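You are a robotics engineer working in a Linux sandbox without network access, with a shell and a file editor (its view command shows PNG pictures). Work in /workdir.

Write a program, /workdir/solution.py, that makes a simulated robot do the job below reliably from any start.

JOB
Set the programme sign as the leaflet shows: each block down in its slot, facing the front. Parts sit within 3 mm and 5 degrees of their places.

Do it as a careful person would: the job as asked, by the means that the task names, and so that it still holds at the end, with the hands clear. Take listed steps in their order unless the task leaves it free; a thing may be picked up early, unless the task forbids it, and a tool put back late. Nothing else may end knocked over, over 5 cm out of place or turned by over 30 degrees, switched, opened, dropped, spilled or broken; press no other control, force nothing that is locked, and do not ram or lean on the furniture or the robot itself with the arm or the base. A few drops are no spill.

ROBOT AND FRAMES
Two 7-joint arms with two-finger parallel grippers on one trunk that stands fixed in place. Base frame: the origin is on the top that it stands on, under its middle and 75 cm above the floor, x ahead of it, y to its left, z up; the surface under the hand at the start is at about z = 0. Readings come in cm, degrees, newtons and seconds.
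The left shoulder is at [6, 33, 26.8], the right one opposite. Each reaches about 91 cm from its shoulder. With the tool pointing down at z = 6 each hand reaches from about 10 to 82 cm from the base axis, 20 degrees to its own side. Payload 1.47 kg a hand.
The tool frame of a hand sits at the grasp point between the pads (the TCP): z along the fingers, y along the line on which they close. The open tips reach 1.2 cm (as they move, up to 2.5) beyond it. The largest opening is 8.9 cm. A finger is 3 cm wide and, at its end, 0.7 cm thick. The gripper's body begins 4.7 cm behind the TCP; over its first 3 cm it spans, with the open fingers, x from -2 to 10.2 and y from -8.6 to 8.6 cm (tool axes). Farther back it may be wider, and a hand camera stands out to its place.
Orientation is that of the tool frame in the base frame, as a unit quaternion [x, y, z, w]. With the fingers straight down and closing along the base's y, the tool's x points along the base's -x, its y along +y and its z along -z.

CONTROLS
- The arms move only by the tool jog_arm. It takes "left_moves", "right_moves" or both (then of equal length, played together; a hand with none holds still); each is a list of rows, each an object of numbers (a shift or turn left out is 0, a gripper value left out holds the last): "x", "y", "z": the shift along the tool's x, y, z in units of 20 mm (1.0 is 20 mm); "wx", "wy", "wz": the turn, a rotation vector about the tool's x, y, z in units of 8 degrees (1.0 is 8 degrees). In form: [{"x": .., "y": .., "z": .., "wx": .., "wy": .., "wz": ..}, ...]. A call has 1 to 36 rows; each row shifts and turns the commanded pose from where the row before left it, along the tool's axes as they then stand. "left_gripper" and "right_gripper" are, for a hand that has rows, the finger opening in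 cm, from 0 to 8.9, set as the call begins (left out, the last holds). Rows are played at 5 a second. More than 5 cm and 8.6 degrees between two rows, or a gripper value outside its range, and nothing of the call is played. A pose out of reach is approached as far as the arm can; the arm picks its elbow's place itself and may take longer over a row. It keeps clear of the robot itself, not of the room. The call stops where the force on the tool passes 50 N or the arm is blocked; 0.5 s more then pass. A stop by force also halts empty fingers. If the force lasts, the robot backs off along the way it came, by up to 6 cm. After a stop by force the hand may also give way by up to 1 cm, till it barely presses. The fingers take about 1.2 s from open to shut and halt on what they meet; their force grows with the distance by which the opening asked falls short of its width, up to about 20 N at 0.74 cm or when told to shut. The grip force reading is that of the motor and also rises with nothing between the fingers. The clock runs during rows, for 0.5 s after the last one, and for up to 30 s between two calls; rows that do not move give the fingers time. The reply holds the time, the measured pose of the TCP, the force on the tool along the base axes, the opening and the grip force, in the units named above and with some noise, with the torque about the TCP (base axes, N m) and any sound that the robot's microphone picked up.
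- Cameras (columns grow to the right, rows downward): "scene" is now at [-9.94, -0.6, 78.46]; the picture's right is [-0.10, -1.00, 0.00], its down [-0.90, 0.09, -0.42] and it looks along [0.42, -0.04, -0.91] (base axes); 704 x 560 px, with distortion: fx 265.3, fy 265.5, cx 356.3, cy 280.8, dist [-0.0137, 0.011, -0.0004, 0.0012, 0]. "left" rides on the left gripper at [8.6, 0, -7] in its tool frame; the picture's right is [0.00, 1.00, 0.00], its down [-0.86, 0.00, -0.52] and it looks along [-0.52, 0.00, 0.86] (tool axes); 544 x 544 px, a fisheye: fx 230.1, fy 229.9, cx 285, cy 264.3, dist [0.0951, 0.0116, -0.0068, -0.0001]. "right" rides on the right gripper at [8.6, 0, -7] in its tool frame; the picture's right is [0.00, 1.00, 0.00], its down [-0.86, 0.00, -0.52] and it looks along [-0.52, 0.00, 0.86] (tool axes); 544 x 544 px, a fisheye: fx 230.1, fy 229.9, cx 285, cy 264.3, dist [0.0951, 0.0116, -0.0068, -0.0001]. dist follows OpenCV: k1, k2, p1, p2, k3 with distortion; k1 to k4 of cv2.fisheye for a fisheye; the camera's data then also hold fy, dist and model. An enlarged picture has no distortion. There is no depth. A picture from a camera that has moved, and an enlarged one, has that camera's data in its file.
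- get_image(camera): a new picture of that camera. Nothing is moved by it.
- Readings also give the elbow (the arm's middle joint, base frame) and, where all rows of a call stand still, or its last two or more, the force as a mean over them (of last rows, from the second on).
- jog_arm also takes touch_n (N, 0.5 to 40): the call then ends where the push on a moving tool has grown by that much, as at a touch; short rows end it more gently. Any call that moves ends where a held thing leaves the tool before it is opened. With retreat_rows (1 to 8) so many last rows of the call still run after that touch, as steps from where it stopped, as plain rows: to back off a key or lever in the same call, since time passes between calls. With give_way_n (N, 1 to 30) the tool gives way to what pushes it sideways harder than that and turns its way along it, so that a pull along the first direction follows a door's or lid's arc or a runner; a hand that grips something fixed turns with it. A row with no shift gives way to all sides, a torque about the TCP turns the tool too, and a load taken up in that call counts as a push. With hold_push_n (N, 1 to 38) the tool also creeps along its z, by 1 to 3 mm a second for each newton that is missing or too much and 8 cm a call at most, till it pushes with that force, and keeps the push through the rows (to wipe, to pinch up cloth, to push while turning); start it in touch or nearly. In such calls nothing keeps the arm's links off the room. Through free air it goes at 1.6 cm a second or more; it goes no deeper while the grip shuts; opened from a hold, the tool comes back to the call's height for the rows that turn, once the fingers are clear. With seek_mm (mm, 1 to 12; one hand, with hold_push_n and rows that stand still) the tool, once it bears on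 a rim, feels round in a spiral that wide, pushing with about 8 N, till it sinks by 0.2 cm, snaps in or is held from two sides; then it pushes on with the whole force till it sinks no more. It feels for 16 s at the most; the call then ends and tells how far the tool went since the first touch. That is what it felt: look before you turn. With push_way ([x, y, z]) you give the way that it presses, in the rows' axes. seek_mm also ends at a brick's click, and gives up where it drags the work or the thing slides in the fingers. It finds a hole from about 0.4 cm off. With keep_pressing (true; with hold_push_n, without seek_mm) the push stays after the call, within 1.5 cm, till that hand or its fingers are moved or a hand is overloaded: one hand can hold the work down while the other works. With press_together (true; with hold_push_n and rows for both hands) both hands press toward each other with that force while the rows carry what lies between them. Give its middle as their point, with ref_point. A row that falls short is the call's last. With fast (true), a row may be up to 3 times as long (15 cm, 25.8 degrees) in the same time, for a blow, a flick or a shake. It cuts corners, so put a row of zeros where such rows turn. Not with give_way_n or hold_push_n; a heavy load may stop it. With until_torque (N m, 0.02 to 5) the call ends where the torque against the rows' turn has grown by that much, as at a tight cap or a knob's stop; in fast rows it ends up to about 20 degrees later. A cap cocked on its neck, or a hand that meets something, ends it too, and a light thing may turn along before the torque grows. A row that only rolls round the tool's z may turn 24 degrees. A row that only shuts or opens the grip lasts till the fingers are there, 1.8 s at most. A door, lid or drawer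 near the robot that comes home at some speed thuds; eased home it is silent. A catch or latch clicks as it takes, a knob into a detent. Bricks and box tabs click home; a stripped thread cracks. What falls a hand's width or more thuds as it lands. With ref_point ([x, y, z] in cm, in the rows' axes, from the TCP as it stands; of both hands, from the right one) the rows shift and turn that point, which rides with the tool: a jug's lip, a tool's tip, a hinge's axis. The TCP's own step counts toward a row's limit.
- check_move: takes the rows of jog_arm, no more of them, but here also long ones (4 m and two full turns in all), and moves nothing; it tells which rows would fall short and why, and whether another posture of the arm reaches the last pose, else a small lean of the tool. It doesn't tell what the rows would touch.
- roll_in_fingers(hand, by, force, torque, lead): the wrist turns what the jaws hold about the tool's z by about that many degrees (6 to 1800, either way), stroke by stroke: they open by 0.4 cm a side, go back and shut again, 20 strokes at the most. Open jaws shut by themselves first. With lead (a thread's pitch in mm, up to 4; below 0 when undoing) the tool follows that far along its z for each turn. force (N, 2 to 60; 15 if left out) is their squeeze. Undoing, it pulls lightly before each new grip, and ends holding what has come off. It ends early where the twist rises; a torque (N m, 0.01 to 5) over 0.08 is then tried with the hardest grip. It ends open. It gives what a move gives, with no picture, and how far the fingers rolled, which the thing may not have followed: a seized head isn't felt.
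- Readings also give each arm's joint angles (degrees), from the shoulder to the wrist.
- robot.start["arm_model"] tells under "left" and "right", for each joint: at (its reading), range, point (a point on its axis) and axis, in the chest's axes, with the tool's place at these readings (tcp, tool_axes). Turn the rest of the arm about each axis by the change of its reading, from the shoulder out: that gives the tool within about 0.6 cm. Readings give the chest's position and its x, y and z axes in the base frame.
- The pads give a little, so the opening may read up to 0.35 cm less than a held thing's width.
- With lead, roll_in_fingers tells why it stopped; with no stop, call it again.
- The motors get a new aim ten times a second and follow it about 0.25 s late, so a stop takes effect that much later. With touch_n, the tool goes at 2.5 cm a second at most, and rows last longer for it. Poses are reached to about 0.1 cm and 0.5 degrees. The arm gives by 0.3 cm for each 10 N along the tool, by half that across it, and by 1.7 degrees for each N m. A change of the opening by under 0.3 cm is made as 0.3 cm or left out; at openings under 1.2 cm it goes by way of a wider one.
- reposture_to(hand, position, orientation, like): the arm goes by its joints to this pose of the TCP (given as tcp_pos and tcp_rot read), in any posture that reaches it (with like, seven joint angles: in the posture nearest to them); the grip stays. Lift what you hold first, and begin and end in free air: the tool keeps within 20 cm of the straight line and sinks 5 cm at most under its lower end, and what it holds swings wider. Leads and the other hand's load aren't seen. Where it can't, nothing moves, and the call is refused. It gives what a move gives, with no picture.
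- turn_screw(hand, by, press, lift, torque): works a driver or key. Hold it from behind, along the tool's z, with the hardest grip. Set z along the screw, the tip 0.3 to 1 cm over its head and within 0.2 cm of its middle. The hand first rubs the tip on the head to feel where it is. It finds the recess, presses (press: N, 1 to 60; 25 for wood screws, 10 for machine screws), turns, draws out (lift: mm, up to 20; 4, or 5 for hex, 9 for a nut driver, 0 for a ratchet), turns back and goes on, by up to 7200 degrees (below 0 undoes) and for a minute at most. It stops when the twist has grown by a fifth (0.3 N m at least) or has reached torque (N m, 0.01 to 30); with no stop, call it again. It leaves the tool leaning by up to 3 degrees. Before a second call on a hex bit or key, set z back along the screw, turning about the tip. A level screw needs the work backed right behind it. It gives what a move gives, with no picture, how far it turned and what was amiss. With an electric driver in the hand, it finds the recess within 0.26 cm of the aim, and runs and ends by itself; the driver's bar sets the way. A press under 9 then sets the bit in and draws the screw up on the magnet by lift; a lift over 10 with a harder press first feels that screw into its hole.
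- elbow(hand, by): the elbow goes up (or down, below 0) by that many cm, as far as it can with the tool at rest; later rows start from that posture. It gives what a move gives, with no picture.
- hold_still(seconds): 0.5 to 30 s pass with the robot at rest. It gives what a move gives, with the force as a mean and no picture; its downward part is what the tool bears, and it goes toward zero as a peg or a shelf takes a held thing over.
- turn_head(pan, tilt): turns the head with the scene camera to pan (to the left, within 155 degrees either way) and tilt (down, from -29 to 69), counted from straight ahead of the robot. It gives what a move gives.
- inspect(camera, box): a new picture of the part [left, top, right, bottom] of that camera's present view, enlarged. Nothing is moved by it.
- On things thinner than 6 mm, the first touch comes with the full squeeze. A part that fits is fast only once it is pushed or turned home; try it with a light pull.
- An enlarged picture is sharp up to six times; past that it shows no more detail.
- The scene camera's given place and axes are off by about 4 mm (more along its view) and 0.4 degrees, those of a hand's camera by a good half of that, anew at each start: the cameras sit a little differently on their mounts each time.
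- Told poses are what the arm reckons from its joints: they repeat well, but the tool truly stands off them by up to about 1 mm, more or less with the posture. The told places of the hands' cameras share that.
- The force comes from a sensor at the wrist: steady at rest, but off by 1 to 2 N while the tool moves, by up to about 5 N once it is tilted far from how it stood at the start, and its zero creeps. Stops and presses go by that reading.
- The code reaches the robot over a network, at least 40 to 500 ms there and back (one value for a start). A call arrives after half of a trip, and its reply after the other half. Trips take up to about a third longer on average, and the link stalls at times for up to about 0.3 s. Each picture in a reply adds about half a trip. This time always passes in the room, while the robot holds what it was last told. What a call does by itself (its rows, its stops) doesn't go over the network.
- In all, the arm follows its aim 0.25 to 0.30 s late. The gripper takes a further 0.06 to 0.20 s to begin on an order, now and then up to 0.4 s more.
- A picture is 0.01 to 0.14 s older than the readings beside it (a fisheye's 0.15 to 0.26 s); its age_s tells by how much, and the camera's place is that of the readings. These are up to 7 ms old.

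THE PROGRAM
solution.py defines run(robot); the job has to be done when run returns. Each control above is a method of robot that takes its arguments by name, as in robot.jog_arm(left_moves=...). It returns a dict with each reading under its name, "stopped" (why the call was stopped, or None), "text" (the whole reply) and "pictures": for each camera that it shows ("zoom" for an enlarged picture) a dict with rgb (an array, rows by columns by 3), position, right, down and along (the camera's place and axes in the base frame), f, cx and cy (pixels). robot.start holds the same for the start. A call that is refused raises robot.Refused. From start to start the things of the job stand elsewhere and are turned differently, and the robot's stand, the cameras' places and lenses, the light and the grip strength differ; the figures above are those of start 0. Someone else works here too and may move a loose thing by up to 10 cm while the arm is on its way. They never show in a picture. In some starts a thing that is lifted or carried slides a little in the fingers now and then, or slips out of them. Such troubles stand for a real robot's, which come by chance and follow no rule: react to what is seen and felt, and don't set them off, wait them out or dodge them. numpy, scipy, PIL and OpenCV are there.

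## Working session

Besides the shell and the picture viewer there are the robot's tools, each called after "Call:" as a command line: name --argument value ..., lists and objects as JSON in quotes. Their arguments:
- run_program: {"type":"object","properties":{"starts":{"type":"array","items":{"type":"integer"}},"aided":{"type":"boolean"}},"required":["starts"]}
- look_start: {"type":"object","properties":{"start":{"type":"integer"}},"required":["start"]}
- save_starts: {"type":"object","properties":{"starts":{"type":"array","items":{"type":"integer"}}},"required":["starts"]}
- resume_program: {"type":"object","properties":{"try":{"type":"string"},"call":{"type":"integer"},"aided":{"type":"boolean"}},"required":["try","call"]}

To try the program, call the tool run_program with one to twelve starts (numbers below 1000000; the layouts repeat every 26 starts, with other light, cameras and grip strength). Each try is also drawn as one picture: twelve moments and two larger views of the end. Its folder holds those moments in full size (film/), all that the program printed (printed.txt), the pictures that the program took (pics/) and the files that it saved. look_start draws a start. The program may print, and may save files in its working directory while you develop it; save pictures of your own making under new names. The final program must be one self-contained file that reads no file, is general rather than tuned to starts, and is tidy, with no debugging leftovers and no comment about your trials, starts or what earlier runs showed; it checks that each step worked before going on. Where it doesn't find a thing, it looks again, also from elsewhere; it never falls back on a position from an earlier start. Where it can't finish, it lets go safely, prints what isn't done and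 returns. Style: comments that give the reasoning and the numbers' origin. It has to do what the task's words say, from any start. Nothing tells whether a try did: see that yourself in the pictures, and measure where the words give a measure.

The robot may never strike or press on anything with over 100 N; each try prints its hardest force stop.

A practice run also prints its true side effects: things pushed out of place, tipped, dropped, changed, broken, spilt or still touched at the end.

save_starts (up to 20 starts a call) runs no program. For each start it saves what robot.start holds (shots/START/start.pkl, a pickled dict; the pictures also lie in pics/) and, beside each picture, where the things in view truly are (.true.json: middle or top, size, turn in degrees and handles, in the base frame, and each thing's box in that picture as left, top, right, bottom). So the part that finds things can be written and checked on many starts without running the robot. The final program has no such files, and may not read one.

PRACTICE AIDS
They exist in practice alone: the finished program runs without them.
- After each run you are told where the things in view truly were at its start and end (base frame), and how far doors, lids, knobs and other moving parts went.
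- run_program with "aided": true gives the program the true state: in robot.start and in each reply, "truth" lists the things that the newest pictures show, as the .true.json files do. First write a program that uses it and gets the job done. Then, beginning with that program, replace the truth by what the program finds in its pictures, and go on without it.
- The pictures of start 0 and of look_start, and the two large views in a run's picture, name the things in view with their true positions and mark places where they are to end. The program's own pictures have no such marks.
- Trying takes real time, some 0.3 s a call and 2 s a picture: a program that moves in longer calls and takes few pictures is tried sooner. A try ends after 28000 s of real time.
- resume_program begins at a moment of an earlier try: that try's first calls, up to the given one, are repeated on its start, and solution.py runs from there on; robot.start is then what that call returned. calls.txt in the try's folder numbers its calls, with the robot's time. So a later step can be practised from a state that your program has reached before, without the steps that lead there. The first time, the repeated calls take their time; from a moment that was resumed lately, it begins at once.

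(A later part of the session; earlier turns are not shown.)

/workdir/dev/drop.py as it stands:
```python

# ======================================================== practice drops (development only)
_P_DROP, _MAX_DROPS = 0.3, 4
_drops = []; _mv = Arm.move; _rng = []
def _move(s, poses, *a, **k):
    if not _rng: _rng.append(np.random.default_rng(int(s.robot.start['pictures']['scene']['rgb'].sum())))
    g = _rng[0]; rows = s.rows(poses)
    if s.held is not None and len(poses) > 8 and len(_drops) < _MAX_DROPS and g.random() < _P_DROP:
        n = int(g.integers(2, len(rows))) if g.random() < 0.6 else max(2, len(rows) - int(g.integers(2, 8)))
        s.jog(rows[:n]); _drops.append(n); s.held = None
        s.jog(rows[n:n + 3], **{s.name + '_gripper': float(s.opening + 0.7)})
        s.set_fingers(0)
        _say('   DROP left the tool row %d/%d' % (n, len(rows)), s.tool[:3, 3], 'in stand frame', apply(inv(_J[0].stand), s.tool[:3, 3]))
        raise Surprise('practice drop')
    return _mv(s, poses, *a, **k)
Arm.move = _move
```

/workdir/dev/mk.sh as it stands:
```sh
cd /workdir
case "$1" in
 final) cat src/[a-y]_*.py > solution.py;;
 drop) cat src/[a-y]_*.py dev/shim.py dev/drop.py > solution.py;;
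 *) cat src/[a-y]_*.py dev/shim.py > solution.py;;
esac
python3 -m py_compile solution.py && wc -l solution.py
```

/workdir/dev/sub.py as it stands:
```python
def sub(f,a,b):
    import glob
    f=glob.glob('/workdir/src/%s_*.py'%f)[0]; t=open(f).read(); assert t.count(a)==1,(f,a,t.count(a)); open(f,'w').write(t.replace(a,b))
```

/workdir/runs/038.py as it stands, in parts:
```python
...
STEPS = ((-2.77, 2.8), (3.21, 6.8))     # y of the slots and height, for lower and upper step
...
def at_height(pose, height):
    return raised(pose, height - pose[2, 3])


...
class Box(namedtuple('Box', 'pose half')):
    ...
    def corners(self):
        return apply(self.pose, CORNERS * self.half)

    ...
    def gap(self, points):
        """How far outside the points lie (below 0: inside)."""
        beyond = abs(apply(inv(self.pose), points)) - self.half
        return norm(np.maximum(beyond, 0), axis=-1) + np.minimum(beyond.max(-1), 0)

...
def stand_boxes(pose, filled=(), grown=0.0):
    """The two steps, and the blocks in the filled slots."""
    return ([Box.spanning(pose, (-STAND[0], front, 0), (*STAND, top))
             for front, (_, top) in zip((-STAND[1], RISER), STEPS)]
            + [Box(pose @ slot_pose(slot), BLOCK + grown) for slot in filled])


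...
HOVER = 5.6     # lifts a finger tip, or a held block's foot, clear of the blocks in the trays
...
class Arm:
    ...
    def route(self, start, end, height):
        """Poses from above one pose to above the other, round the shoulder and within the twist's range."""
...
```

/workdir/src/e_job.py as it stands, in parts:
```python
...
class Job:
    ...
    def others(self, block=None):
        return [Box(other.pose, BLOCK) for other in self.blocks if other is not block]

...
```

Call:
run_program --starts '[4221,4224,4225,4227,4228,4229,4230,4232]' --aided true

```text
start 4221: the program ran to its end; ended at 1179 s after 701 calls; force stops 0; side effects: none; picture: runs/038_start4221/film.png
truly, at the start (base frame, cm): stepped sign stand middle [25.9, 0.5, 3.4], turned 108.0 degrees; letter t block middle [22.0, 25.4, 3.2], turned -90.0 degrees; letter a block middle [22.3, -30.2, 3.2], turned -92.0 degrees; letter l block middle [29.5, 39.9, 3.2], turned -90.0 degrees; letter k block middle [22.0, 37.0, 3.2], turned -90.0 degrees; letter s block middle [37.0, 31.2, 3.2], turned -90.0 degrees; number nine block middle [29.4, -39.2, 3.2], turned -92.0 degrees; colon block middle [22.0, -36.0, 3.2], turned -92.0 degrees; number three block middle [30.1, -21.8, 3.2], turned -92.0 degrees; number zero block middle [37.3, -30.8, 3.2], turned -92.0 degrees; letter t block middle [37.0, 25.4, 3.2], turned -90.0 degrees; letter e block middle [29.5, 34.1, 3.2], turned -90.0 degrees; letter a block middle [22.5, -24.4, 3.2], turned -92.0 degrees; number one block middle [37.5, -25.0, 3.2], turned -92.0 degrees; number one block middle [37.0, -36.6, 3.2], turned -92.0 degrees; colon block middle [29.5, 22.5, 3.2], turned -90.0 degrees
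truly, at the end (base frame, cm): stepped sign stand middle [25.9, 0.5, 3.4], turned 108.0 degrees; letter t block middle [27.2, -13.6, 7.9], turned 108.0 degrees; letter a block middle [26.2, -10.7, 7.9], turned 109.0 degrees; letter l block middle [25.2, -7.8, 7.9], turned 108.0 degrees; letter k block middle [24.2, -4.9, 7.9], turned 108.0 degrees; letter s block middle [23.3, -2.0, 7.9], turned 108.0 degrees; number nine block middle [21.4, 3.7, 7.9], turned 108.0 degrees; colon block middle [20.4, 6.7, 7.9], turned 108.0 degrees; number three block middle [19.5, 9.6, 7.9], turned 108.0 degrees; number zero block middle [24.2, 14.4, 3.9], turned 109.0 degrees; letter t block middle [32.9, -11.7, 3.9], turned 109.0 degrees; letter e block middle [31.9, -8.8, 3.9], turned 108.0 degrees; letter a block middle [30.9, -5.9, 3.9], turned 108.0 degrees; number one block middle [28.0, 2.8, 3.9], turned 108.0 degrees; number one block middle [27.1, 5.7, 3.9], turned 108.0 degrees; colon block middle [26.1, 8.6, 3.9], turned 109.0 degrees
Looking again: practice drop
Looking again: practice drop
Looking again: practice drop
Looking again: practice drop
Looking again: the block slipped out of the fingers
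The sign is set.

start 4224: the program ran to its end; ended at 771 s after 515 calls; force stops 0; side effects: none; picture: runs/038_start4224/film.png
truly, at the start (base frame, cm): stepped sign stand middle [30.7, -0.1, 3.4], turned 104.0 degrees; letter t block middle [22.0, 25.4, 3.2], turned -90.0 degrees; letter a block middle [22.0, -31.2, 3.2], turned -90.0 degrees; letter l block middle [29.5, 39.9, 3.2], turned -90.0 degrees; letter k block middle [22.0, 37.0, 3.2], turned -90.0 degrees; letter s block middle [37.0, 31.2, 3.2], turned -90.0 degrees; number nine block middle [29.5, -39.9, 3.2], turned -90.0 degrees; colon block middle [22.0, -37.0, 3.2], turned -90.0 degrees; number three block middle [29.5, -22.5, 3.2], turned -90.0 degrees; number zero block middle [37.0, -31.2, 3.2], turned -90.0 degrees; letter t block middle [37.0, 25.4, 3.2], turned -90.0 degrees; letter e block middle [29.5, 34.1, 3.2], turned -90.0 degrees; letter a block middle [22.0, -25.4, 3.2], turned -90.0 degrees; number one block middle [37.0, -25.4, 3.2], turned -90.0 degrees; number one block middle [37.0, -37.0, 3.2], turned -90.0 degrees; colon block middle [29.5, 22.5, 3.2], turned -90.0 degrees
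truly, at the end (base frame, cm): stepped sign stand middle [30.6, -0.1, 3.4], turned 103.0 degrees; letter t block middle [30.7, -14.2, 7.9], turned 104.0 degrees; letter a block middle [30.0, -11.2, 7.9], turned 103.0 degrees; letter l block middle [29.2, -8.2, 7.9], turned 103.0 degrees; letter k block middle [28.5, -5.2, 7.9], turned 103.0 degrees; letter s block middle [27.8, -2.3, 7.9], turned 103.0 degrees; number nine block middle [26.4, 3.6, 7.9], turned 103.0 degrees; colon block middle [25.7, 6.6, 7.9], turned 103.0 degrees; number three block middle [25.0, 9.6, 7.9], turned 103.0 degrees; number zero block middle [30.1, 13.9, 3.9], turned 103.0 degrees; letter t block middle [36.5, -12.8, 3.9], turned 104.0 degrees; letter e block middle [35.8, -9.8, 3.9], turned 103.0 degrees; letter a block middle [35.1, -6.8, 3.9], turned 103.0 degrees; number one block middle [33.0, 2.0, 3.9], turned 103.0 degrees; number one block middle [32.3, 5.0, 3.9], turned 103.0 degrees; colon block middle [31.6, 8.0, 3.9], turned 103.0 degrees
Looking again: practice drop
The sign is set.

start 4225: the program ran to its end; ended at 1336 s after 870 calls; force stops 0; side effects: none; picture: runs/038_start4225/film.png
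truly, at the start (base frame, cm): stepped sign stand middle [20.9, -5.4, 3.4], turned -91.0 degrees; letter t block middle [17.8, 19.2, 3.2], turned -88.0 degrees; letter a block middle [17.0, -36.2, 3.2], turned -90.0 degrees; letter l block middle [24.8, 33.9, 3.2], turned -88.0 degrees; letter k block middle [17.4, 30.8, 3.2], turned -88.0 degrees; letter s block middle [32.6, 25.5, 3.2], turned -88.0 degrees; number nine block middle [24.5, -44.9, 3.2], turned -90.0 degrees; colon block middle [17.0, -42.0, 3.2], turned -90.0 degrees; number three block middle [24.5, -27.5, 3.2], turned -90.0 degrees; number zero block middle [32.0, -36.2, 3.2], turned -90.0 degrees; letter t block middle [32.8, 19.7, 3.2], turned -88.0 degrees; letter e block middle [25.0, 28.1, 3.2], turned -88.0 degrees; letter a block middle [17.0, -30.4, 3.2], turned -90.0 degrees; number one block middle [32.0, -30.4, 3.2], turned -90.0 degrees; number one block middle [32.0, -42.0, 3.2], turned -90.0 degrees; colon block middle [25.3, 16.5, 3.2], turned -88.0 degrees
truly, at the end (base frame, cm): stepped sign stand middle [20.8, -5.4, 3.4], turned -91.0 degrees; letter t block middle [18.2, 8.3, 3.9], turned -90.0 degrees; letter a block middle [24.1, 5.3, 7.9], turned -90.0 degrees; letter l block middle [24.1, 2.2, 7.9], turned -92.0 degrees; letter k block middle [24.1, -0.9, 7.9], turned -91.0 degrees; letter s block middle [24.0, -3.9, 7.9], turned -91.0 degrees; number nine block middle [24.0, -10.0, 7.9], turned -91.0 degrees; colon block middle [24.0, -13.0, 7.9], turned -91.0 degrees; number three block middle [24.0, -16.2, 7.9], turned -91.0 degrees; number zero block middle [17.9, -19.2, 3.9], turned -91.0 degrees; letter t block middle [24.2, 8.2, 7.9], turned -90.0 degrees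; letter e block middle [18.1, 5.3, 3.9], turned -91.0 degrees; letter a block middle [18.1, 2.2, 3.9], turned -91.0 degrees; number one block middle [18.0, -6.9, 3.9], turned -90.0 degrees; number one block middle [18.0, -10.0, 3.9], turned -91.0 degrees; colon block middle [18.0, -13.1, 3.9], turned -90.0 degrees
Looking again: practice drop
Looking again: practice drop
Looking again: practice drop
Looking again: practice drop
Looking again: the fingers did not close on the block
The sign is set.

start 4227: the program ran to its end; ended at 1372 s after 702 calls; force stops 0; side effects: none; picture: runs/038_start4227/film.png
truly, at the start (base frame, cm): stepped sign stand middle [24.5, -3.2, 3.4], turned -30.0 degrees; letter t block middle [23.3, 22.9, 3.2], turned -86.0 degrees; letter a block middle [22.0, -31.2, 3.2], turned -90.0 degrees; letter l block middle [29.7, 37.9, 3.2], turned -86.0 degrees; letter k block middle [22.4, 34.5, 3.2], turned -86.0 degrees; letter s block middle [37.8, 29.8, 3.2], turned -86.0 degrees; number nine block middle [29.5, -39.9, 3.2], turned -90.0 degrees; colon block middle [22.0, -37.0, 3.2], turned -90.0 degrees; number three block middle [29.5, -22.5, 3.2], turned -90.0 degrees; number zero block middle [37.0, -31.2, 3.2], turned -90.0 degrees; letter t block middle [38.3, 24.0, 3.2], turned -86.0 degrees; letter e block middle [30.1, 32.1, 3.2], turned -86.0 degrees; letter a block middle [22.0, -25.4, 3.2], turned -90.0 degrees; number one block middle [37.0, -25.4, 3.2], turned -90.0 degrees; number one block middle [37.0, -37.0, 3.2], turned -90.0 degrees; colon block middle [31.0, 20.6, 3.2], turned -86.0 degrees
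truly, at the end (base frame, cm): stepped sign stand middle [24.5, -3.1, 3.4], turned -30.0 degrees; letter t block middle [11.2, 1.2, 3.9], turned -30.0 degrees; letter a block middle [16.9, 4.9, 7.9], turned -30.0 degrees; letter l block middle [19.5, 3.4, 7.9], turned -30.0 degrees; letter k block middle [22.1, 1.9, 7.9], turned -30.0 degrees; letter s block middle [24.7, 0.4, 7.9], turned -29.0 degrees; number nine block middle [30.1, -2.6, 7.9], turned -30.0 degrees; colon block middle [29.7, -9.4, 3.9], turned -30.0 degrees; number three block middle [35.3, -5.7, 7.9], turned -30.0 degrees; number zero block middle [32.3, -10.8, 3.9], turned -30.0 degrees; letter t block middle [14.2, 6.4, 7.9], turned -30.0 degrees; letter e block middle [13.9, -0.3, 3.9], turned -30.0 degrees; letter a block middle [16.5, -1.7, 3.9], turned -30.0 degrees; number one block middle [24.5, -6.3, 3.9], turned -30.0 degrees; number one block middle [27.1, -7.9, 3.9], turned -29.0 degrees; colon block middle [32.7, -4.1, 7.9], turned -30.0 degrees
Looking again: practice drop
Looking again: practice drop
Looking again: practice drop
Looking again: practice drop
The sign is set.

start 4228: the program ran to its end; ended at 1332 s after 779 calls; force stops 0; side effects: none; picture: runs/038_start4228/film.png
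truly, at the start (base frame, cm): stepped sign stand middle [23.8, -0.5, 3.4], turned 163.0 degrees; letter t block middle [22.7, 23.0, 3.2], turned -84.0 degrees; letter a block middle [21.7, -30.7, 3.2], turned -81.0 degrees; letter l block middle [28.8, 38.2, 3.2], turned -84.0 degrees; letter k block middle [21.6, 34.6, 3.2], turned -84.0 degrees; letter s block middle [37.1, 30.3, 3.2], turned -84.0 degrees; number nine block middle [30.5, -38.1, 3.2], turned -81.0 degrees; colon block middle [22.7, -36.4, 3.2], turned -81.0 degrees; number three block middle [27.8, -20.9, 3.2], turned -81.0 degrees; number zero block middle [36.6, -28.4, 3.2], turned -81.0 degrees; letter t block middle [37.7, 24.5, 3.2], turned -84.0 degrees; letter e block middle [29.3, 32.4, 3.2], turned -84.0 degrees; letter a block middle [20.8, -25.0, 3.2], turned -81.0 degrees; number one block middle [33.4, -21.3, 3.2], turned -95.0 degrees; number one block middle [37.5, -34.1, 3.2], turned -81.0 degrees; colon block middle [30.5, 20.9, 3.2], turned -84.0 degrees
truly, at the end (base frame, cm): stepped sign stand middle [23.8, -0.6, 3.4], turned 162.0 degrees; letter t block middle [35.9, -7.9, 7.9], turned 162.0 degrees; letter a block middle [33.0, -6.9, 7.9], turned 163.0 degrees; letter l block middle [30.1, -6.0, 7.9], turned 162.0 degrees; letter k block middle [27.2, -5.1, 7.9], turned 162.0 degrees; letter s block middle [24.3, -4.2, 7.9], turned 162.0 degrees; number nine block middle [18.5, -2.3, 7.9], turned 162.0 degrees; colon block middle [15.5, -1.4, 7.9], turned 162.0 degrees; number three block middle [12.6, -0.4, 7.9], turned 162.0 degrees; number zero block middle [9.8, 0.5, 7.9], turned 162.0 degrees; letter t block middle [37.8, -2.1, 3.9], turned 162.0 degrees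; letter e block middle [34.8, -1.2, 3.9], turned 162.0 degrees; letter a block middle [31.9, -0.3, 3.9], turned 162.0 degrees; number one block middle [23.2, 2.5, 3.9], turned 162.0 degrees; number one block middle [20.3, 3.4, 3.9], turned 162.0 degrees; colon block middle [17.4, 4.4, 3.9], turned 162.0 degrees
Looking again: practice drop
Looking again: practice drop
Looking again: practice drop
Looking again: practice drop
The sign is set.

start 4229: the program ran to its end; ended at 1160 s after 768 calls; force stops 0; side effects: none; picture: runs/038_start4229/film.png
truly, at the start (base frame, cm): stepped sign stand middle [24.9, -3.5, 3.4], turned -145.0 degrees; letter t block middle [18.7, 25.3, 3.2], turned -90.0 degrees; letter a block middle [22.0, -31.2, 3.2], turned -90.0 degrees; letter l block middle [26.1, 39.9, 3.2], turned -90.0 degrees; letter s block middle [33.7, 31.2, 3.2], turned -90.0 degrees; number nine block middle [29.5, -39.9, 3.2], turned -90.0 degrees; colon block middle [22.0, -37.0, 3.2], turned -90.0 degrees; number three block middle [29.5, -22.5, 3.2], turned -90.0 degrees; number zero block middle [37.0, -31.2, 3.2], turned -90.0 degrees; letter t block middle [33.7, 25.4, 3.2], turned -90.0 degrees; letter e block middle [26.2, 34.1, 3.2], turned -90.0 degrees; letter a block middle [22.0, -25.4, 3.2], turned -90.0 degrees; number one block middle [37.0, -25.4, 3.2], turned -90.0 degrees; number one block middle [37.0, -37.0, 3.2], turned -90.0 degrees; colon block middle [26.3, 22.5, 3.2], turned -90.0 degrees; number zero block middle [29.5, -34.1, 3.2], turned -90.0 degrees
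truly, at the end (base frame, cm): stepped sign stand middle [24.9, -3.5, 3.4], turned -145.0 degrees; letter t block middle [37.9, 1.8, 7.9], turned -145.0 degrees; letter a block middle [35.4, 0.0, 7.9], turned -145.0 degrees; letter l block middle [33.0, -1.8, 7.9], turned -145.0 degrees; letter k block middle [30.4, -3.5, 7.9], turned -145.0 degrees; letter s block middle [27.9, -5.3, 7.9], turned -145.0 degrees; number nine block middle [23.0, -8.8, 7.9], turned -145.0 degrees; colon block middle [20.5, -10.5, 7.9], turned -145.0 degrees; number three block middle [18.0, -12.3, 7.9], turned -145.0 degrees; number zero block middle [12.0, -9.2, 3.9], turned -145.0 degrees; letter t block middle [34.4, 6.7, 3.9], turned -145.0 degrees; letter e block middle [32.0, 5.0, 3.9], turned -145.0 degrees; letter a block middle [29.5, 3.2, 3.9], turned -145.0 degrees; number one block middle [22.0, -2.1, 3.9], turned -145.0 degrees; number one block middle [19.5, -3.9, 3.9], turned -145.0 degrees; colon block middle [17.0, -5.7, 3.9], turned -145.0 degrees
Looking again: practice drop
Looking again: practice drop
Looking again: the block slipped out of the fingers
Looking again: practice drop
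Looking again: practice drop
Looking again: the block slipped out of the fingers
The sign is set.

start 4230: the program ran to its end; ended at 1605 s after 987 calls; force stops 0; side effects: agenda sign block6 on the floor; picture: runs/038_start4230/film.png
truly, at the start (base frame, cm): stepped sign stand middle [24.0, 0.9, 3.4], turned -150.0 degrees; letter t block middle [21.3, 24.7, 3.2], turned -92.0 degrees; letter a block middle [20.3, -29.7, 3.2], turned -94.0 degrees; letter l block middle [29.2, 39.0, 3.2], turned -92.0 degrees; letter k block middle [21.7, 36.3, 3.2], turned -92.0 degrees; letter s block middle [36.5, 30.1, 3.2], turned -92.0 degrees; number nine block middle [27.2, -38.9, 3.2], turned -94.0 degrees; colon block middle [19.9, -35.5, 3.2], turned -94.0 degrees; number three block middle [30.5, -19.7, 3.2], turned 115.0 degrees; number zero block middle [35.3, -30.8, 3.2], turned -94.0 degrees; letter t block middle [36.3, 24.3, 3.2], turned -92.0 degrees; letter e block middle [29.1, 33.2, 3.2], turned -92.0 degrees; letter a block middle [20.7, -23.9, 3.2], turned -94.0 degrees; number one block middle [35.7, -25.0, 3.2], turned -94.0 degrees; number one block middle [34.9, -36.5, 3.2], turned -94.0 degrees; colon block middle [28.7, 21.6, 3.2], turned -92.0 degrees
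truly, at the end (base frame, cm): stepped sign stand middle [24.0, 0.9, 3.4], turned -150.0 degrees; letter t block middle [37.5, 4.9, 7.9], turned -150.0 degrees; letter a block middle [34.9, 3.4, 7.9], turned -150.0 degrees; letter l block middle [32.2, 1.9, 7.9], turned -151.0 degrees; letter k block middle [29.5, 0.4, 7.9], turned -151.0 degrees; letter s block middle [26.9, -1.2, 7.9], turned -151.0 degrees; colon block middle [18.9, -5.7, 7.9], turned -150.0 degrees; number three block middle [16.3, -7.2, 7.9], turned -151.0 degrees; number zero block middle [10.7, -3.4, 3.9], turned -151.0 degrees; letter t block middle [34.5, 10.1, 3.9], turned -151.0 degrees; letter e block middle [31.9, 8.6, 3.9], turned -150.0 degrees; letter a block middle [29.2, 7.1, 3.9], turned -150.0 degrees; number one block middle [21.3, 2.6, 3.9], turned -150.0 degrees; number one block middle [18.6, 1.1, 3.9], turned -150.0 degrees; colon block middle [16.0, -0.4, 3.9], turned -151.0 degrees; number zero block middle [13.3, -2.0, 3.9], turned -150.0 degrees
Looking again: practice drop
Looking again: practice drop
Looking again: practice drop
Looking again: practice drop
Not done: upper step, slot 7

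start 4232: the program ran to its end; ended at 1411 s after 961 calls; force stops 0; side effects: none; picture: runs/038_start4232/film.png
truly, at the start (base frame, cm): stepped sign stand middle [25.4, -4.1, 3.4], turned -50.0 degrees; letter t block middle [22.0, 20.4, 3.2], turned -90.0 degrees; letter a block middle [22.1, -35.7, 3.2], turned -84.0 degrees; letter l block middle [29.5, 34.9, 3.2], turned -90.0 degrees; letter k block middle [22.0, 32.0, 3.2], turned -90.0 degrees; letter s block middle [37.0, 26.2, 3.2], turned -90.0 degrees; number nine block middle [30.4, -43.5, 3.2], turned -84.0 degrees; colon block middle [22.7, -41.4, 3.2], turned -84.0 degrees; number three block middle [28.6, -26.2, 3.2], turned -84.0 degrees; number zero block middle [37.0, -34.1, 3.2], turned -84.0 degrees; letter t block middle [37.0, 20.4, 3.2], turned -90.0 degrees; letter e block middle [29.5, 29.1, 3.2], turned -90.0 degrees; letter a block middle [21.5, -29.9, 3.2], turned -84.0 degrees; number one block middle [36.4, -28.3, 3.2], turned -84.0 degrees; number one block middle [37.6, -39.8, 3.2], turned -84.0 degrees; colon block middle [29.5, 17.5, 3.2], turned -90.0 degrees
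truly, at the end (base frame, cm): stepped sign stand middle [25.4, -4.1, 3.4], turned -50.0 degrees; letter t block middle [14.5, 4.6, 3.9], turned -50.0 degrees; letter a block middle [21.0, 6.1, 7.9], turned -51.0 degrees; letter l block middle [22.9, 3.8, 7.9], turned -50.0 degrees; letter k block middle [24.9, 1.5, 7.9], turned -50.0 degrees; letter s block middle [26.8, -0.9, 7.9], turned -50.0 degrees; number nine block middle [30.7, -5.5, 7.9], turned -50.0 degrees; colon block middle [32.7, -7.9, 7.9], turned -51.0 degrees; number three block middle [34.7, -10.2, 7.9], turned -51.0 degrees; number zero block middle [36.6, -12.5, 7.9], turned -51.0 degrees; letter t block middle [19.0, 8.5, 7.9], turned -50.0 degrees; letter e block middle [16.3, 2.3, 3.9], turned -50.0 degrees; letter a block middle [18.4, 0.0, 3.9], turned -50.0 degrees; number one block middle [24.2, -7.0, 3.9], turned -50.0 degrees; number one block middle [26.2, -9.3, 3.9], turned -50.0 degrees; colon block middle [28.1, -11.7, 3.9], turned -50.0 degrees
Looking again: practice drop
Looking again: practice drop
Looking again: practice drop
Looking again: practice drop
Not done: lower step, slot 9
```

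```bash
cd /workdir; export OMP_NUM_THREADS=1; for s in 4230 4232; do echo "== $s"; python3 dev/brief.py 038_start$s; grep "DROP\|survey ->" runs/038_start$s/out.txt | cut -c1-230; done
```

```text
== 4230
61 ex 3 up(30.5,-19.8,3.2)116 q.87 | 
193 DROP | 218 ex : side(23.7,10.3,1.4)-137 q.91 | 231 ex 3 up(30.4,-19.8,3.3)117 q.87 | 236 : lw1.2>side(34.0,-9.5,1.3)-164 | 
242 DROP | 267 ex : side(23.8,10.3,1.4)-137 q.91 | 280 ex 3 up(30.4,-19.8,3.3)116 q.87 | 285 : lw1.2>side(35.5,-11.0,1.3)-170 | 
294 DROP | 315 ex _ FD(27.8,12.9,0.6)-146 q.98 | 328 ex 3 up(30.4,-19.8,3.3)117 q.87 | 333 _ lw4.6>FD(17.5,10.5,0.6)151 | 350 _ rw2.6>up(13.5,14.0,2.3)-82 | 376 ex : up(13.4,14.1,2.3)-81 q1 | 382 : rw1.2>SLOT | 
581 DROP | 601 ex 3 up(30.4,-19.8,3.3)116 q.87 | 672 ex ? up(28.9,27.5,3.2)85 q1 | 685 ex ? up(27.9,-27.4,3.3)88 q1 | 698 ex ? up(21.6,30.6,3.3)89 q1 | 731 3 rw1.2>SLOT | 852 ex ? up(28.9,27.5,3.2)84 q.98 | 864 ex ? up(21.7,30.6,3.3)90 q1 | 877 ex ? up(27.9,-27.4,3.3)88 q1 | 954 ex ? up(28.9,27.5,3.2)83 q.95 | 966 ex ? up(21.6,30.6,3.3)89 q1 | 979 ex ? up(28.0,-27.4,3.3)89 q1
#50 t76 survey -> [24.02  0.79  0.  ] [-150.8    0.     0. ] filled 0 spots 1616: 0 T : ? ? T L K S E 1 0 1 9 0 ? : A A _@[ 30.93 -20.11   2.3 ] [113.4  -0.    0.1]F q1.00
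#50 t76 survey -> [24.02  0.79  0.  ] [-150.8    0.     0. ] filled 0 spots 1616: 0 T : ? ? T L K S E 1 0 1 9 0 ? : A A _@[ 30.93 -20.11   2.3 ] [113.4  -0.    0.1]F q1.00
   DROP left the tool row 11/16 [17.73  3.35 12.52] in stand frame [ 4.12 -5.16 12.52]
#206 t322 survey -> [23.85  0.87  0.  ] [-150.7    0.     0. ] filled 5 spots 1461: 0 ? ? T L K S _@[23.5  10.27  1.3 ] [-161.5   89.9  156.9]F q0.79 0 9 0 ? : A _@[ 30.83 -20.05   2.3 ] [113.4  -0.    0.1]F q1.00
   DROP left the tool row 2/15 [23.73 10.3  12.4 ] in stand frame [-4.52 -8.28 12.4 ]
#255 t402 survey -> [23.85  0.87  0.  ] [-150.7    0.     0. ] filled 5 spots 1462: 0 ? ? T L K S _@[23.55 10.23  1.3 ] [-137.5   89.9 -179.4]F q0.82 0 9 0 ? : A _@[ 30.81 -20.06   2.3 ] [113.2  -0.    0.1]F q1.00
   DROP left the tool row 6/15 [28.52  2.5  12.42] in stand frame [-4.87  0.87 12.42]
#303 t484 survey -> [23.85  0.87  0.  ] [-150.7    0.     0. ] filled 5 spots 1489: 0 ? ? T L K S _@[27.57 12.79  0.6 ] [122.7   0.1  90.1]F q0.85 0 9 0 ? : A _@[ 30.83 -20.07   2.3 ] [113.3  -0.    0.1]F q1.00
   DROP left the tool row 6/24 [ 30.04 -35.76  15.92] in stand frame [12.63 34.95 15.92]
#589 t951 survey -> [24.01  0.91  0.  ] [-150.8    0.     0. ] filled 13 spots 1599: 0 ? ? ? : _@[ 30.92 -20.03   2.3 ] [113.1  -0.    0.1]F q1.00
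#783 t1271 survey -> [23.97  0.84  0.  ] [-150.7    0.     0. ] filled 16 spots 1608: ? ? ?
#885 t1435 survey -> [23.97  0.84  0.  ] [-150.7    0.     0. ] filled 16 spots 1608: ? ? ?
#987 t1602 survey -> [23.97  0.84  0.  ] [-150.7    0.     0. ] filled 16 spots 1610: ? ? ?
== 4232

215 DROP | 239 ex _ FD(28.9,-21.5,1.2)-61~13 q.88 | 239 NOPLAN _ | 247 shove True | 260 ex _ FD(30.5,-22.1,1.3)-63~17 q.94 | 260 NOPLAN _ | 260 shove False | 
270 DROP | 294 ex _ FD(30.4,-22.1,1.3)-63~17 q.98 | 316 ex 0 FU(23.2,-27.6,2.1)-63~33 q1 | 316 NOPLAN _ | 324 shove True | 337 ex _ FD(31.0,-22.6,1.5)-70~23 q.99 | 341 _ rw2.6>FD(21.0,-16.5,0.6)128 | 358 0 rw4.6>FU(13.5,-16.5,0.6)-170 | 375 _ rw2.6>up(37.5,3.5,2.3)30 | 
384 DROP | 412 ex 0 FU(41.1,4.5,0.6)90 q.86 | 427 ex 0 FU(13.6,-16.6,0.6)-170 q.98 | 431 0 lw4.6>FU(21.5,-16.5,0.6)131 | 458 0 lw2.6>up(33.5,7.5,2.3)-147 | 
467 DROP | 489 ex 0 FU(28.7,11.2,0.6)115 q.79 | 503 ex 0 FU(21.5,-16.5,0.6)130 q.97 | 509 0 lw2.6>FU(9.5,-16.0,0.6)34 | 563 0 rw2.6>up(9.5,12.5,2.3)131 | 582 0 rw2.6>up(9.5,-14.5,2.3)-69 | 599 0 lw1.2>SLOT | 714 ex ? up(29.5,23.2,3.2)88 q1 | 734 ex ? up(21.9,26.1,3.2)89 q1 | 747 ex ? up(29.2,-32.1,3.2)98 q.96 | 759 ex A up(22.1,-35.7,3.2)-82 q1 | 932 0 rw1.2>SLOT
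#56 t75 survey -> [25.36 -4.14  0.  ] [-50.2   0.    0. ] filled 0 spots 1537: : L 0 K ? T S E ? T 1 3 : 0 1 A A ? 9 0
#56 t75 survey -> [25.36 -4.14  0.  ] [-50.2   0.    0. ] filled 0 spots 1537: : L 0 K ? T S E ? T 1 3 : 0 1 A A ? 9 0
   DROP left the tool row 11/15 [ 28.52 -15.5   12.57] in stand frame [10.69 -4.91 12.57]
#227 t325 survey -> [25.36 -4.17  0.  ] [-49.7   0.    0. ] filled 6 spots 1594: L 0 K ? S ? T 3 : ? 9 0 _@[ 29.25 -21.75   0.6 ] [29.9  0.  90. ]F q0.72 A
   DROP left the tool row 4/15 [ 30.74 -35.26  12.51] in stand frame [ 27.2  -15.98  12.51]
#282 t412 survey -> [25.36 -4.17  0.  ] [-49.7   0.    0. ] filled 6 spots 1615: L 0 K ? S ? T 3 : ? 9 _@[ 30.87 -22.43   0.6 ] [34.4  0.1 90. ]F q0.74 ?@[ 23.35 -27.89   1.5 ] [27.3 -0.1 90. ]F q0.54 A
   DROP left the tool row 26/41 [30.99 -1.71 15.56] in stand frame [ 1.76  5.89 15.56]
#395 t601 survey -> [25.36 -4.17  0.  ] [-49.7   0.    0. ] filled 6 spots 1160: L 0 K ? S ? T 0@[40.81  4.6   0.6 ] [  0.3   0.1 -89.9]F q0.85 3 : ? 9 0@[ 13.61 -16.86   0.6 ] [100.7   0.  -89.9]F q0.67 A
   DROP left the tool row 28/32 [32.23  9.44 15.7 ] in stand frame [-5.95 14.04 15.7 ]
#477 t729 survey -> [25.36 -4.17  0.  ] [-49.7   0.    0. ] filled 6 spots 1318: L 0 K ? S ? T 0@[28.49 11.2   0.6 ] [ 24.7   0.1 -90.1]F q0.77 3 : ? 9 ?@[ 22.18 -35.92   3.2 ] [-77.6   0.1  -0.1]P q0.52 0@[ 21.48 -16.68   0.6 ] [
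#961 t1409 survey -> [25.47 -4.1   0.  ] [-50.5   0.    0. ] filled 16 spots 1573: 0 ? ? ?
```

View /workdir/runs/038_start4232/film.png

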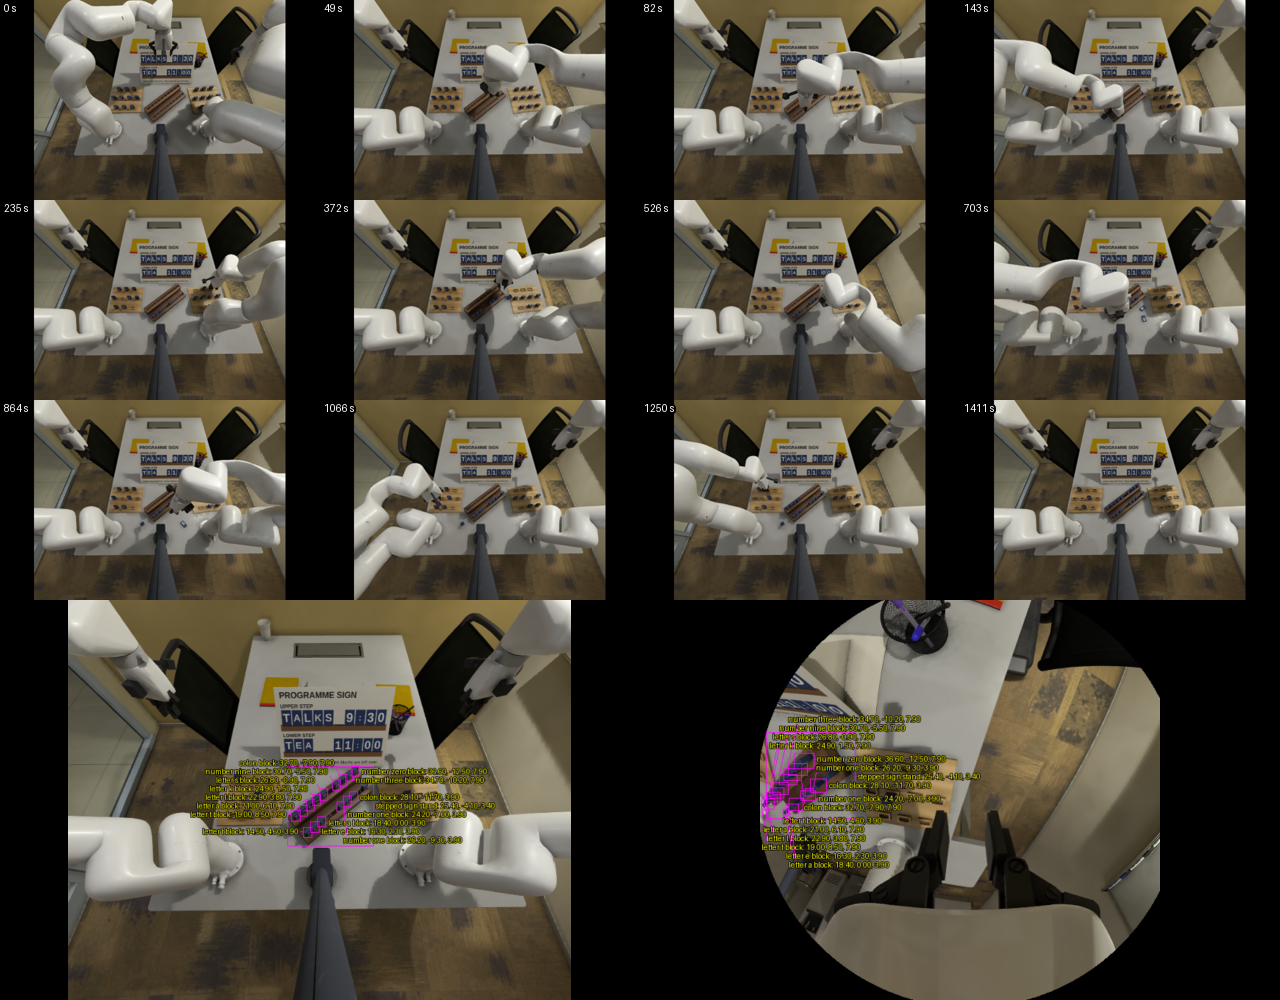

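```bash
cd /workdir/dev; export OMP_NUM_THREADS=1; cat > t1.py <<'E'
from rp import *
import os
tot=0
for d in sorted(glob.glob('/workdir/runs/*_start*/out.txt')):
    run=d.split('/')[3]
    if int(run[:3])<16: continue
    tot+=1
    for l in open(d):
        if 'jog' in l and 'left the tool' in l or ('jog' in l and 'held thing' in l):
            m=re.search(r'#(\d+).*row (\d+).*?\[(.*?)\]',l); print(run,m[1],'row',m[2],m[3])
print(tot)
E
python3 t1.py; grep -l "slipped" ../runs/028_*/printed.txt ../runs/025_*/printed.txt | wc -l; cat ../runs/028_*/printed.txt ../runs/025_*/printed.txt | sort | uniq -c
```

```text
016_start16 353 row 10 38.65, 12.03, 11.19
016_start23 494 row 17 36.74, -21.09, 12.42
016_start4 64 row 16 18.68, -1.61, 12.35
016_start4 951 row 20 27.02, -1.64, 12.47
018_start23 863 row 12 30.04, 31.38, 15.96
018_start23 911 row 23 31.33, 9.47, 14.76
018_start23 1192 row 14 32.27, -18.13, 15.88
019_start23 65 row 21 11.23, 5.32, 12.41
019_start23 315 row 24 9.18, -8.08, 17.61
019_start23 408 row 20 13.39, -13.08, 17.55
020_start6 626 row 7 26.73, -33.86, 14.05
020_start8 314 row 11 30.56, 37.71, 16.01
022_start19 383 row 15 36.84, 9.67, 15.8
023_start33 591 row 6 9.46, 13.56, 15.16
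023_start37 159 row 18 32.56, -10.38, 12.4
027_start50 609 row 12 14.14, -12.21, 15.9
031_start4009 111 row 22 24.66, -20.57, 12.43
035_start4028 229 row 19 13.41, -12.35, 16.5
036_start4115 107 row 15 37.9, -7.33, 12.53
037_start4118 344 row 17 32.67, -26.99, 15.93
038_start4221 560 row 9 36.95, 31.18, 15.98
038_start4229 237 row 4 16.94, 14.14, 6.9
038_start4229 418 row 18 31.78, -2.56, 15.38
79
4
      5 Looking again: the block slipped out of the fingers
      1 Looking again: the right hand did not get through (None)
      1 Looking again: the stand is not seen well enough
      1 Looking again: there is no place to set the block down
     18 The sign is set.
```

```bash
cd /workdir; cp -r src src_bak5; grep -n "route(" src/*.py dev/*.py | cut -c1-140; cd dev; export OMP_NUM_THREADS=1; cat > t2.py <<'E'
from sub import sub
sub('e','''PICKS = 12          # for one slot; a block that falls face down needs up to four more''',
'''PICKS = 24          # for one slot; each time its block falls face down, it needs up to five more''')
sub('e','''        tallest = max(box.corners()[:, 2].max() for box in self.others() + stand_boxes(self.stand, self.filled))
        for extra in (1.2, 5, 9):
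            height = tallest + hanging + extra
            poses = arm.route(start, end, height)
''','''        route = arm.route(start, end)
        # From low down a block that slips stays on the table. So the hand keeps to the bare stand's height
        # till it is within 15 cm of something taller, which may have been moved by 10.
        tallest, below = np.full(len(route), STEPS[1][1]), [at_height(tool, 5)[:3, 3] for tool in route]
        for box in self.others() + stand_boxes(self.stand, self.filled):
            tallest = np.maximum(tallest, box.corners()[:, 2].max() * (box.gap(below) < 15))
        for extra in (1.2, 5, 9):
            poses = [at_height(tool, top + hanging + extra) for tool, top in zip(route, tallest)]
''')
sub('e','''for by in (0.4, 0.9, 1.6, HOVER) if start[2, 3] + by < height]''','''for by in (0.4, 0.9, 1.6, HOVER) if start[2, 3] + by < poses[0][2, 3]]''')
sub('d','''    def route(self, start, end, height):
        """Poses from above one pose to above the other, round the shoulder and within the twist's range."""''','''    def route(self, start, end):
        """Poses from one to the other, round the shoulder and within the twist's range. Their heights are left open."""''')
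sub('d','''(ends[1] - ends[0])), height) @ leans[0]''','''(ends[1] - ends[0])), 0) @ leans[0]''')
sub('d','''        return [at_height(start, height), *poses, at_height(end, height)]''','''        return [start, *poses, end]''')
E
python3 t2.py; cd ..; awk 'length>120{print FILENAME": "FNR}' src/*.py; sed -n '/def carrying/,/return None/p' src/e_job.py; cat dev/v3.py | head -30
```

```text
src/d_arm.py:100:    def route(self, start, end, height):
src/e_job.py:333:            poses = arm.route(start, end, height)
    def carrying(self, arm, start, end, held, relief):
        """The way from one pose of the tool to the other, as low as is safe; None if there is none."""
        hanging = max(tool[2, 3] - Box(tool @ held, BLOCK).corners()[:, 2].min() for tool in (start, end))
        route = arm.route(start, end)
        # From low down a block that slips stays on the table. So the hand keeps to the bare stand's height
        # till it is within 15 cm of something taller, which may have been moved by 10.
        tallest, below = np.full(len(route), STEPS[1][1]), [at_height(tool, 5)[:3, 3] for tool in route]
        for box in self.others() + stand_boxes(self.stand, self.filled):
            tallest = np.maximum(tallest, box.corners()[:, 2].max() * (box.gap(below) < 15))
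        for extra in (1.2, 5, 9):
            poses = [at_height(tool, top + hanging + extra) for tool, top in zip(route, tallest)]
            if all(relief.clears_hand(tool, 0, width_in(inv(held)), 0.5) and relief.clears(arm.wrist(tool) + WRIST)
                   and relief.clears(Box(tool @ held, BLOCK + 0.3).corners())
                   for tool in poses if distance(tool, poses[0]) > 0.1):    # straight up it is free
                lifts = [raised(start, by) for by in (0.4, 0.9, 1.6, HOVER) if start[2, 3] + by < poses[0][2, 3]]
                return [*lifts, *poses, end]    # short rows draw it gently out of its pocket
        return None
# offline planning over true layouts
from sim import *
def one(s):
    j=world(s); out=[]; t00=time.time()
    for a in j.arms:
        n=sum(a.fits(j.stand @ turn(z=yaw) @ shift(-3, 0, 17) @ DOWN, j.relief(), 0, 3) for yaw in (0,90,180,270)); out.append('%s%d'%(a.name[0],n))
    for slot in sorted(NAMES):
        c=[b for b in j.blocks if slot in b.slots]
        if c:
            b=j.block_for(slot); t0=time.time(); p=j.plan(b,slot); dt=time.time()-t0
            if p is None: out.append('%s NONE%s'%(NAMES[slot],b.pose[:2,3]))
            else:
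                (arm,g,w),goal=p; tilt=np.degrees(np.arccos(min(1,-g[2,2])))
                if goal is not None or tilt>5 or w<2.5: out.append('%s%s %s w%.1f t%.0f%s'%(NAMES[slot],b.pose[:2,3].round().astype(int),arm.name[0],w,tilt,'' if goal is None else ' STAGE z%.1f %.0fs'%(goal[2,3],dt)))
            j.blocks.remove(b)
        j.filled.add(slot)
    return '%d (%.0fs): '%(s,time.time()-t00)+' | '.join(out)
if __name__=='__main__':
    for o in Pool(2).map(one,range(26)): print(o)
```

```bash
cd /workdir/dev; export OMP_NUM_THREADS=1; time python3 v3.py 2>&1 | cut -c1-170; cd ..; sh dev/mk.sh final; cp solution.py runs/039.py; python3 -m pyflakes solution.py 2>&1 | head; cat dev/chk.py | head -20; grep -n -i "start [0-9]\|trial\|earlier run\|open(\|debug\|truth\[" solution.py
```

```text
0 (2s): l4 | r3 | A[ 23 -36] r w2.8 t30 | :[ 23 -42] r w2.8 t15
1 (2s): l4 | r4
2 (2s): l4 | r4 | K[22 37] r w2.8 t15
3 (2s): l4 | r4 | A[ 20 -41] r w2.8 t15 | :[ 20 -47] r w2.8 t15
4 (2s): l4 | r4 | :[ 22 -42] r w2.8 t15 | A[ 22 -36] r w2.8 t30
5 (2s): l4 | r3 | :[ 19 -40] r w2.8 t30
6 (2s): l4 | r3 | A[ 19 -31] l w2.8 t15 | :[ 19 -37] r w2.8 t30
7 (2s): l4 | r4 | T[18 34] r w2.8 t30 | E[25 43] r w2.8 t15 | A[ 16 -15] r w2.8 t15 | :[ 16 -26] l w2.8 t15 | K[18 46] l w2.8 t15
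8 (2s): l4 | r4 | K[22 37] r w2.8 t15 | 9[ 26 -38] r w2.8 t15 | :[ 19 -35] l w2.8 t15
9 (2s): l4 | r4 | K[22 37] r w2.8 t15
10 (2s): l4 | r3 | :[ 20 -41] r w2.8 t15
11 (2s): l4 | r4 | K[22 42] l w2.8 t15
12 (2s): l4 | r4 | K[22 37] r w2.8 t15 | :[ 22 -37] r w2.8 t30
13 (5s): l4 | r4 | A[ 17 -30] l w2.8 t15 | :[ 17 -42] r w2.8 t30 STAGE z2.3 3s | A[ 17 -36] r w2.8 t30 | K[17 31] r w2.8 t15
14 (2s): l4 | r3 | K[19 37] l w2.8 t30 | :[ 22 -37] l w2.8 t15
15 (2s): l4 | r3 | T[23 23] l w2.8 t15 | :[ 22 -37] r w2.8 t30
16 (2s): l4 | r4 | :[ 23 -36] r w2.8 t15
17 (2s): l3 | r4 | K[19 37] l w2.8 t30 | :[ 22 -37] l w2.8 t15
18 (2s): l3 | r4
19 (2s): l4 | r4 | :[ 22 -37] r w2.8 t30 | K[22 37] r w2.8 t15
20 (2s): l4 | r4 | :[ 23 -41] r w2.8 t15
21 (2s): l3 | r4 | 0[ 37 -41] r w2.8 t15 | A[ 22 -41] r w2.8 t15
22 (3s): l3 | r4 | A[ 17 -25] l w2.8 t15 | :[ 17 -37] l w2.8 t45 | A[ 17 -31] r w2.8 t45 | L[24 40] l w2.8 t15 | K[17 37] r w2.8 t45 | 9[ 24 -40] r w2.8 t15
23 (2s): l4 | r4 | :[ 21 -41] r w2.8 t15
24 (5s): l4 | r4 | A[ 17 -30] l w2.8 t15 | :[ 18 -42] r w2.8 t30 STAGE z2.3 3s | A[ 17 -36] r w2.8 t30 | K[17 31] r w2.8 t30
25 (2s): l4 | r4 | A[ 20 -40] r w2.8 t30 | :[ 20 -45] r w2.8 t15
1621 solution.py
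python3.13: No module named pyflakes
# stdin: one line per try: start, stand x y yaw, then x y of the 15 listed blocks (order t a l k s 9 : 3 0 t e a 1 1 :)
import sys,numpy as np
W={(0,c):ch for c,ch in enumerate('TEA  11:00') if ch!=' '}; W.update({(1,c):ch for c,ch in enumerate('TALKS 9:30') if ch!=' '})
for l in sys.stdin:
    v=np.array(l.split(),float); s,x,y,a=v[:4]; P=v[4:].reshape(-1,2)-(x,y); a=np.radians(a); L=P@np.array([[np.cos(a),-np.sin(a)],[np.sin(a),np.cos(a)]])
    e=[];used=set()
    for ch,p in zip('TALKS9:30TEA11:',L):
        d,k=min((np.hypot(p[0]-(k[1]-4.5)*3.05,p[1]-(-2.77,3.21)[k[0]]),k) for k in W if W[k]==ch); e.append(d); used.add(k)
    print(int(s),'slots',len(used),'max off %.2f'%max(e))
real	0m31.121s
user	0m57.390s
sys	0m0.329s
```

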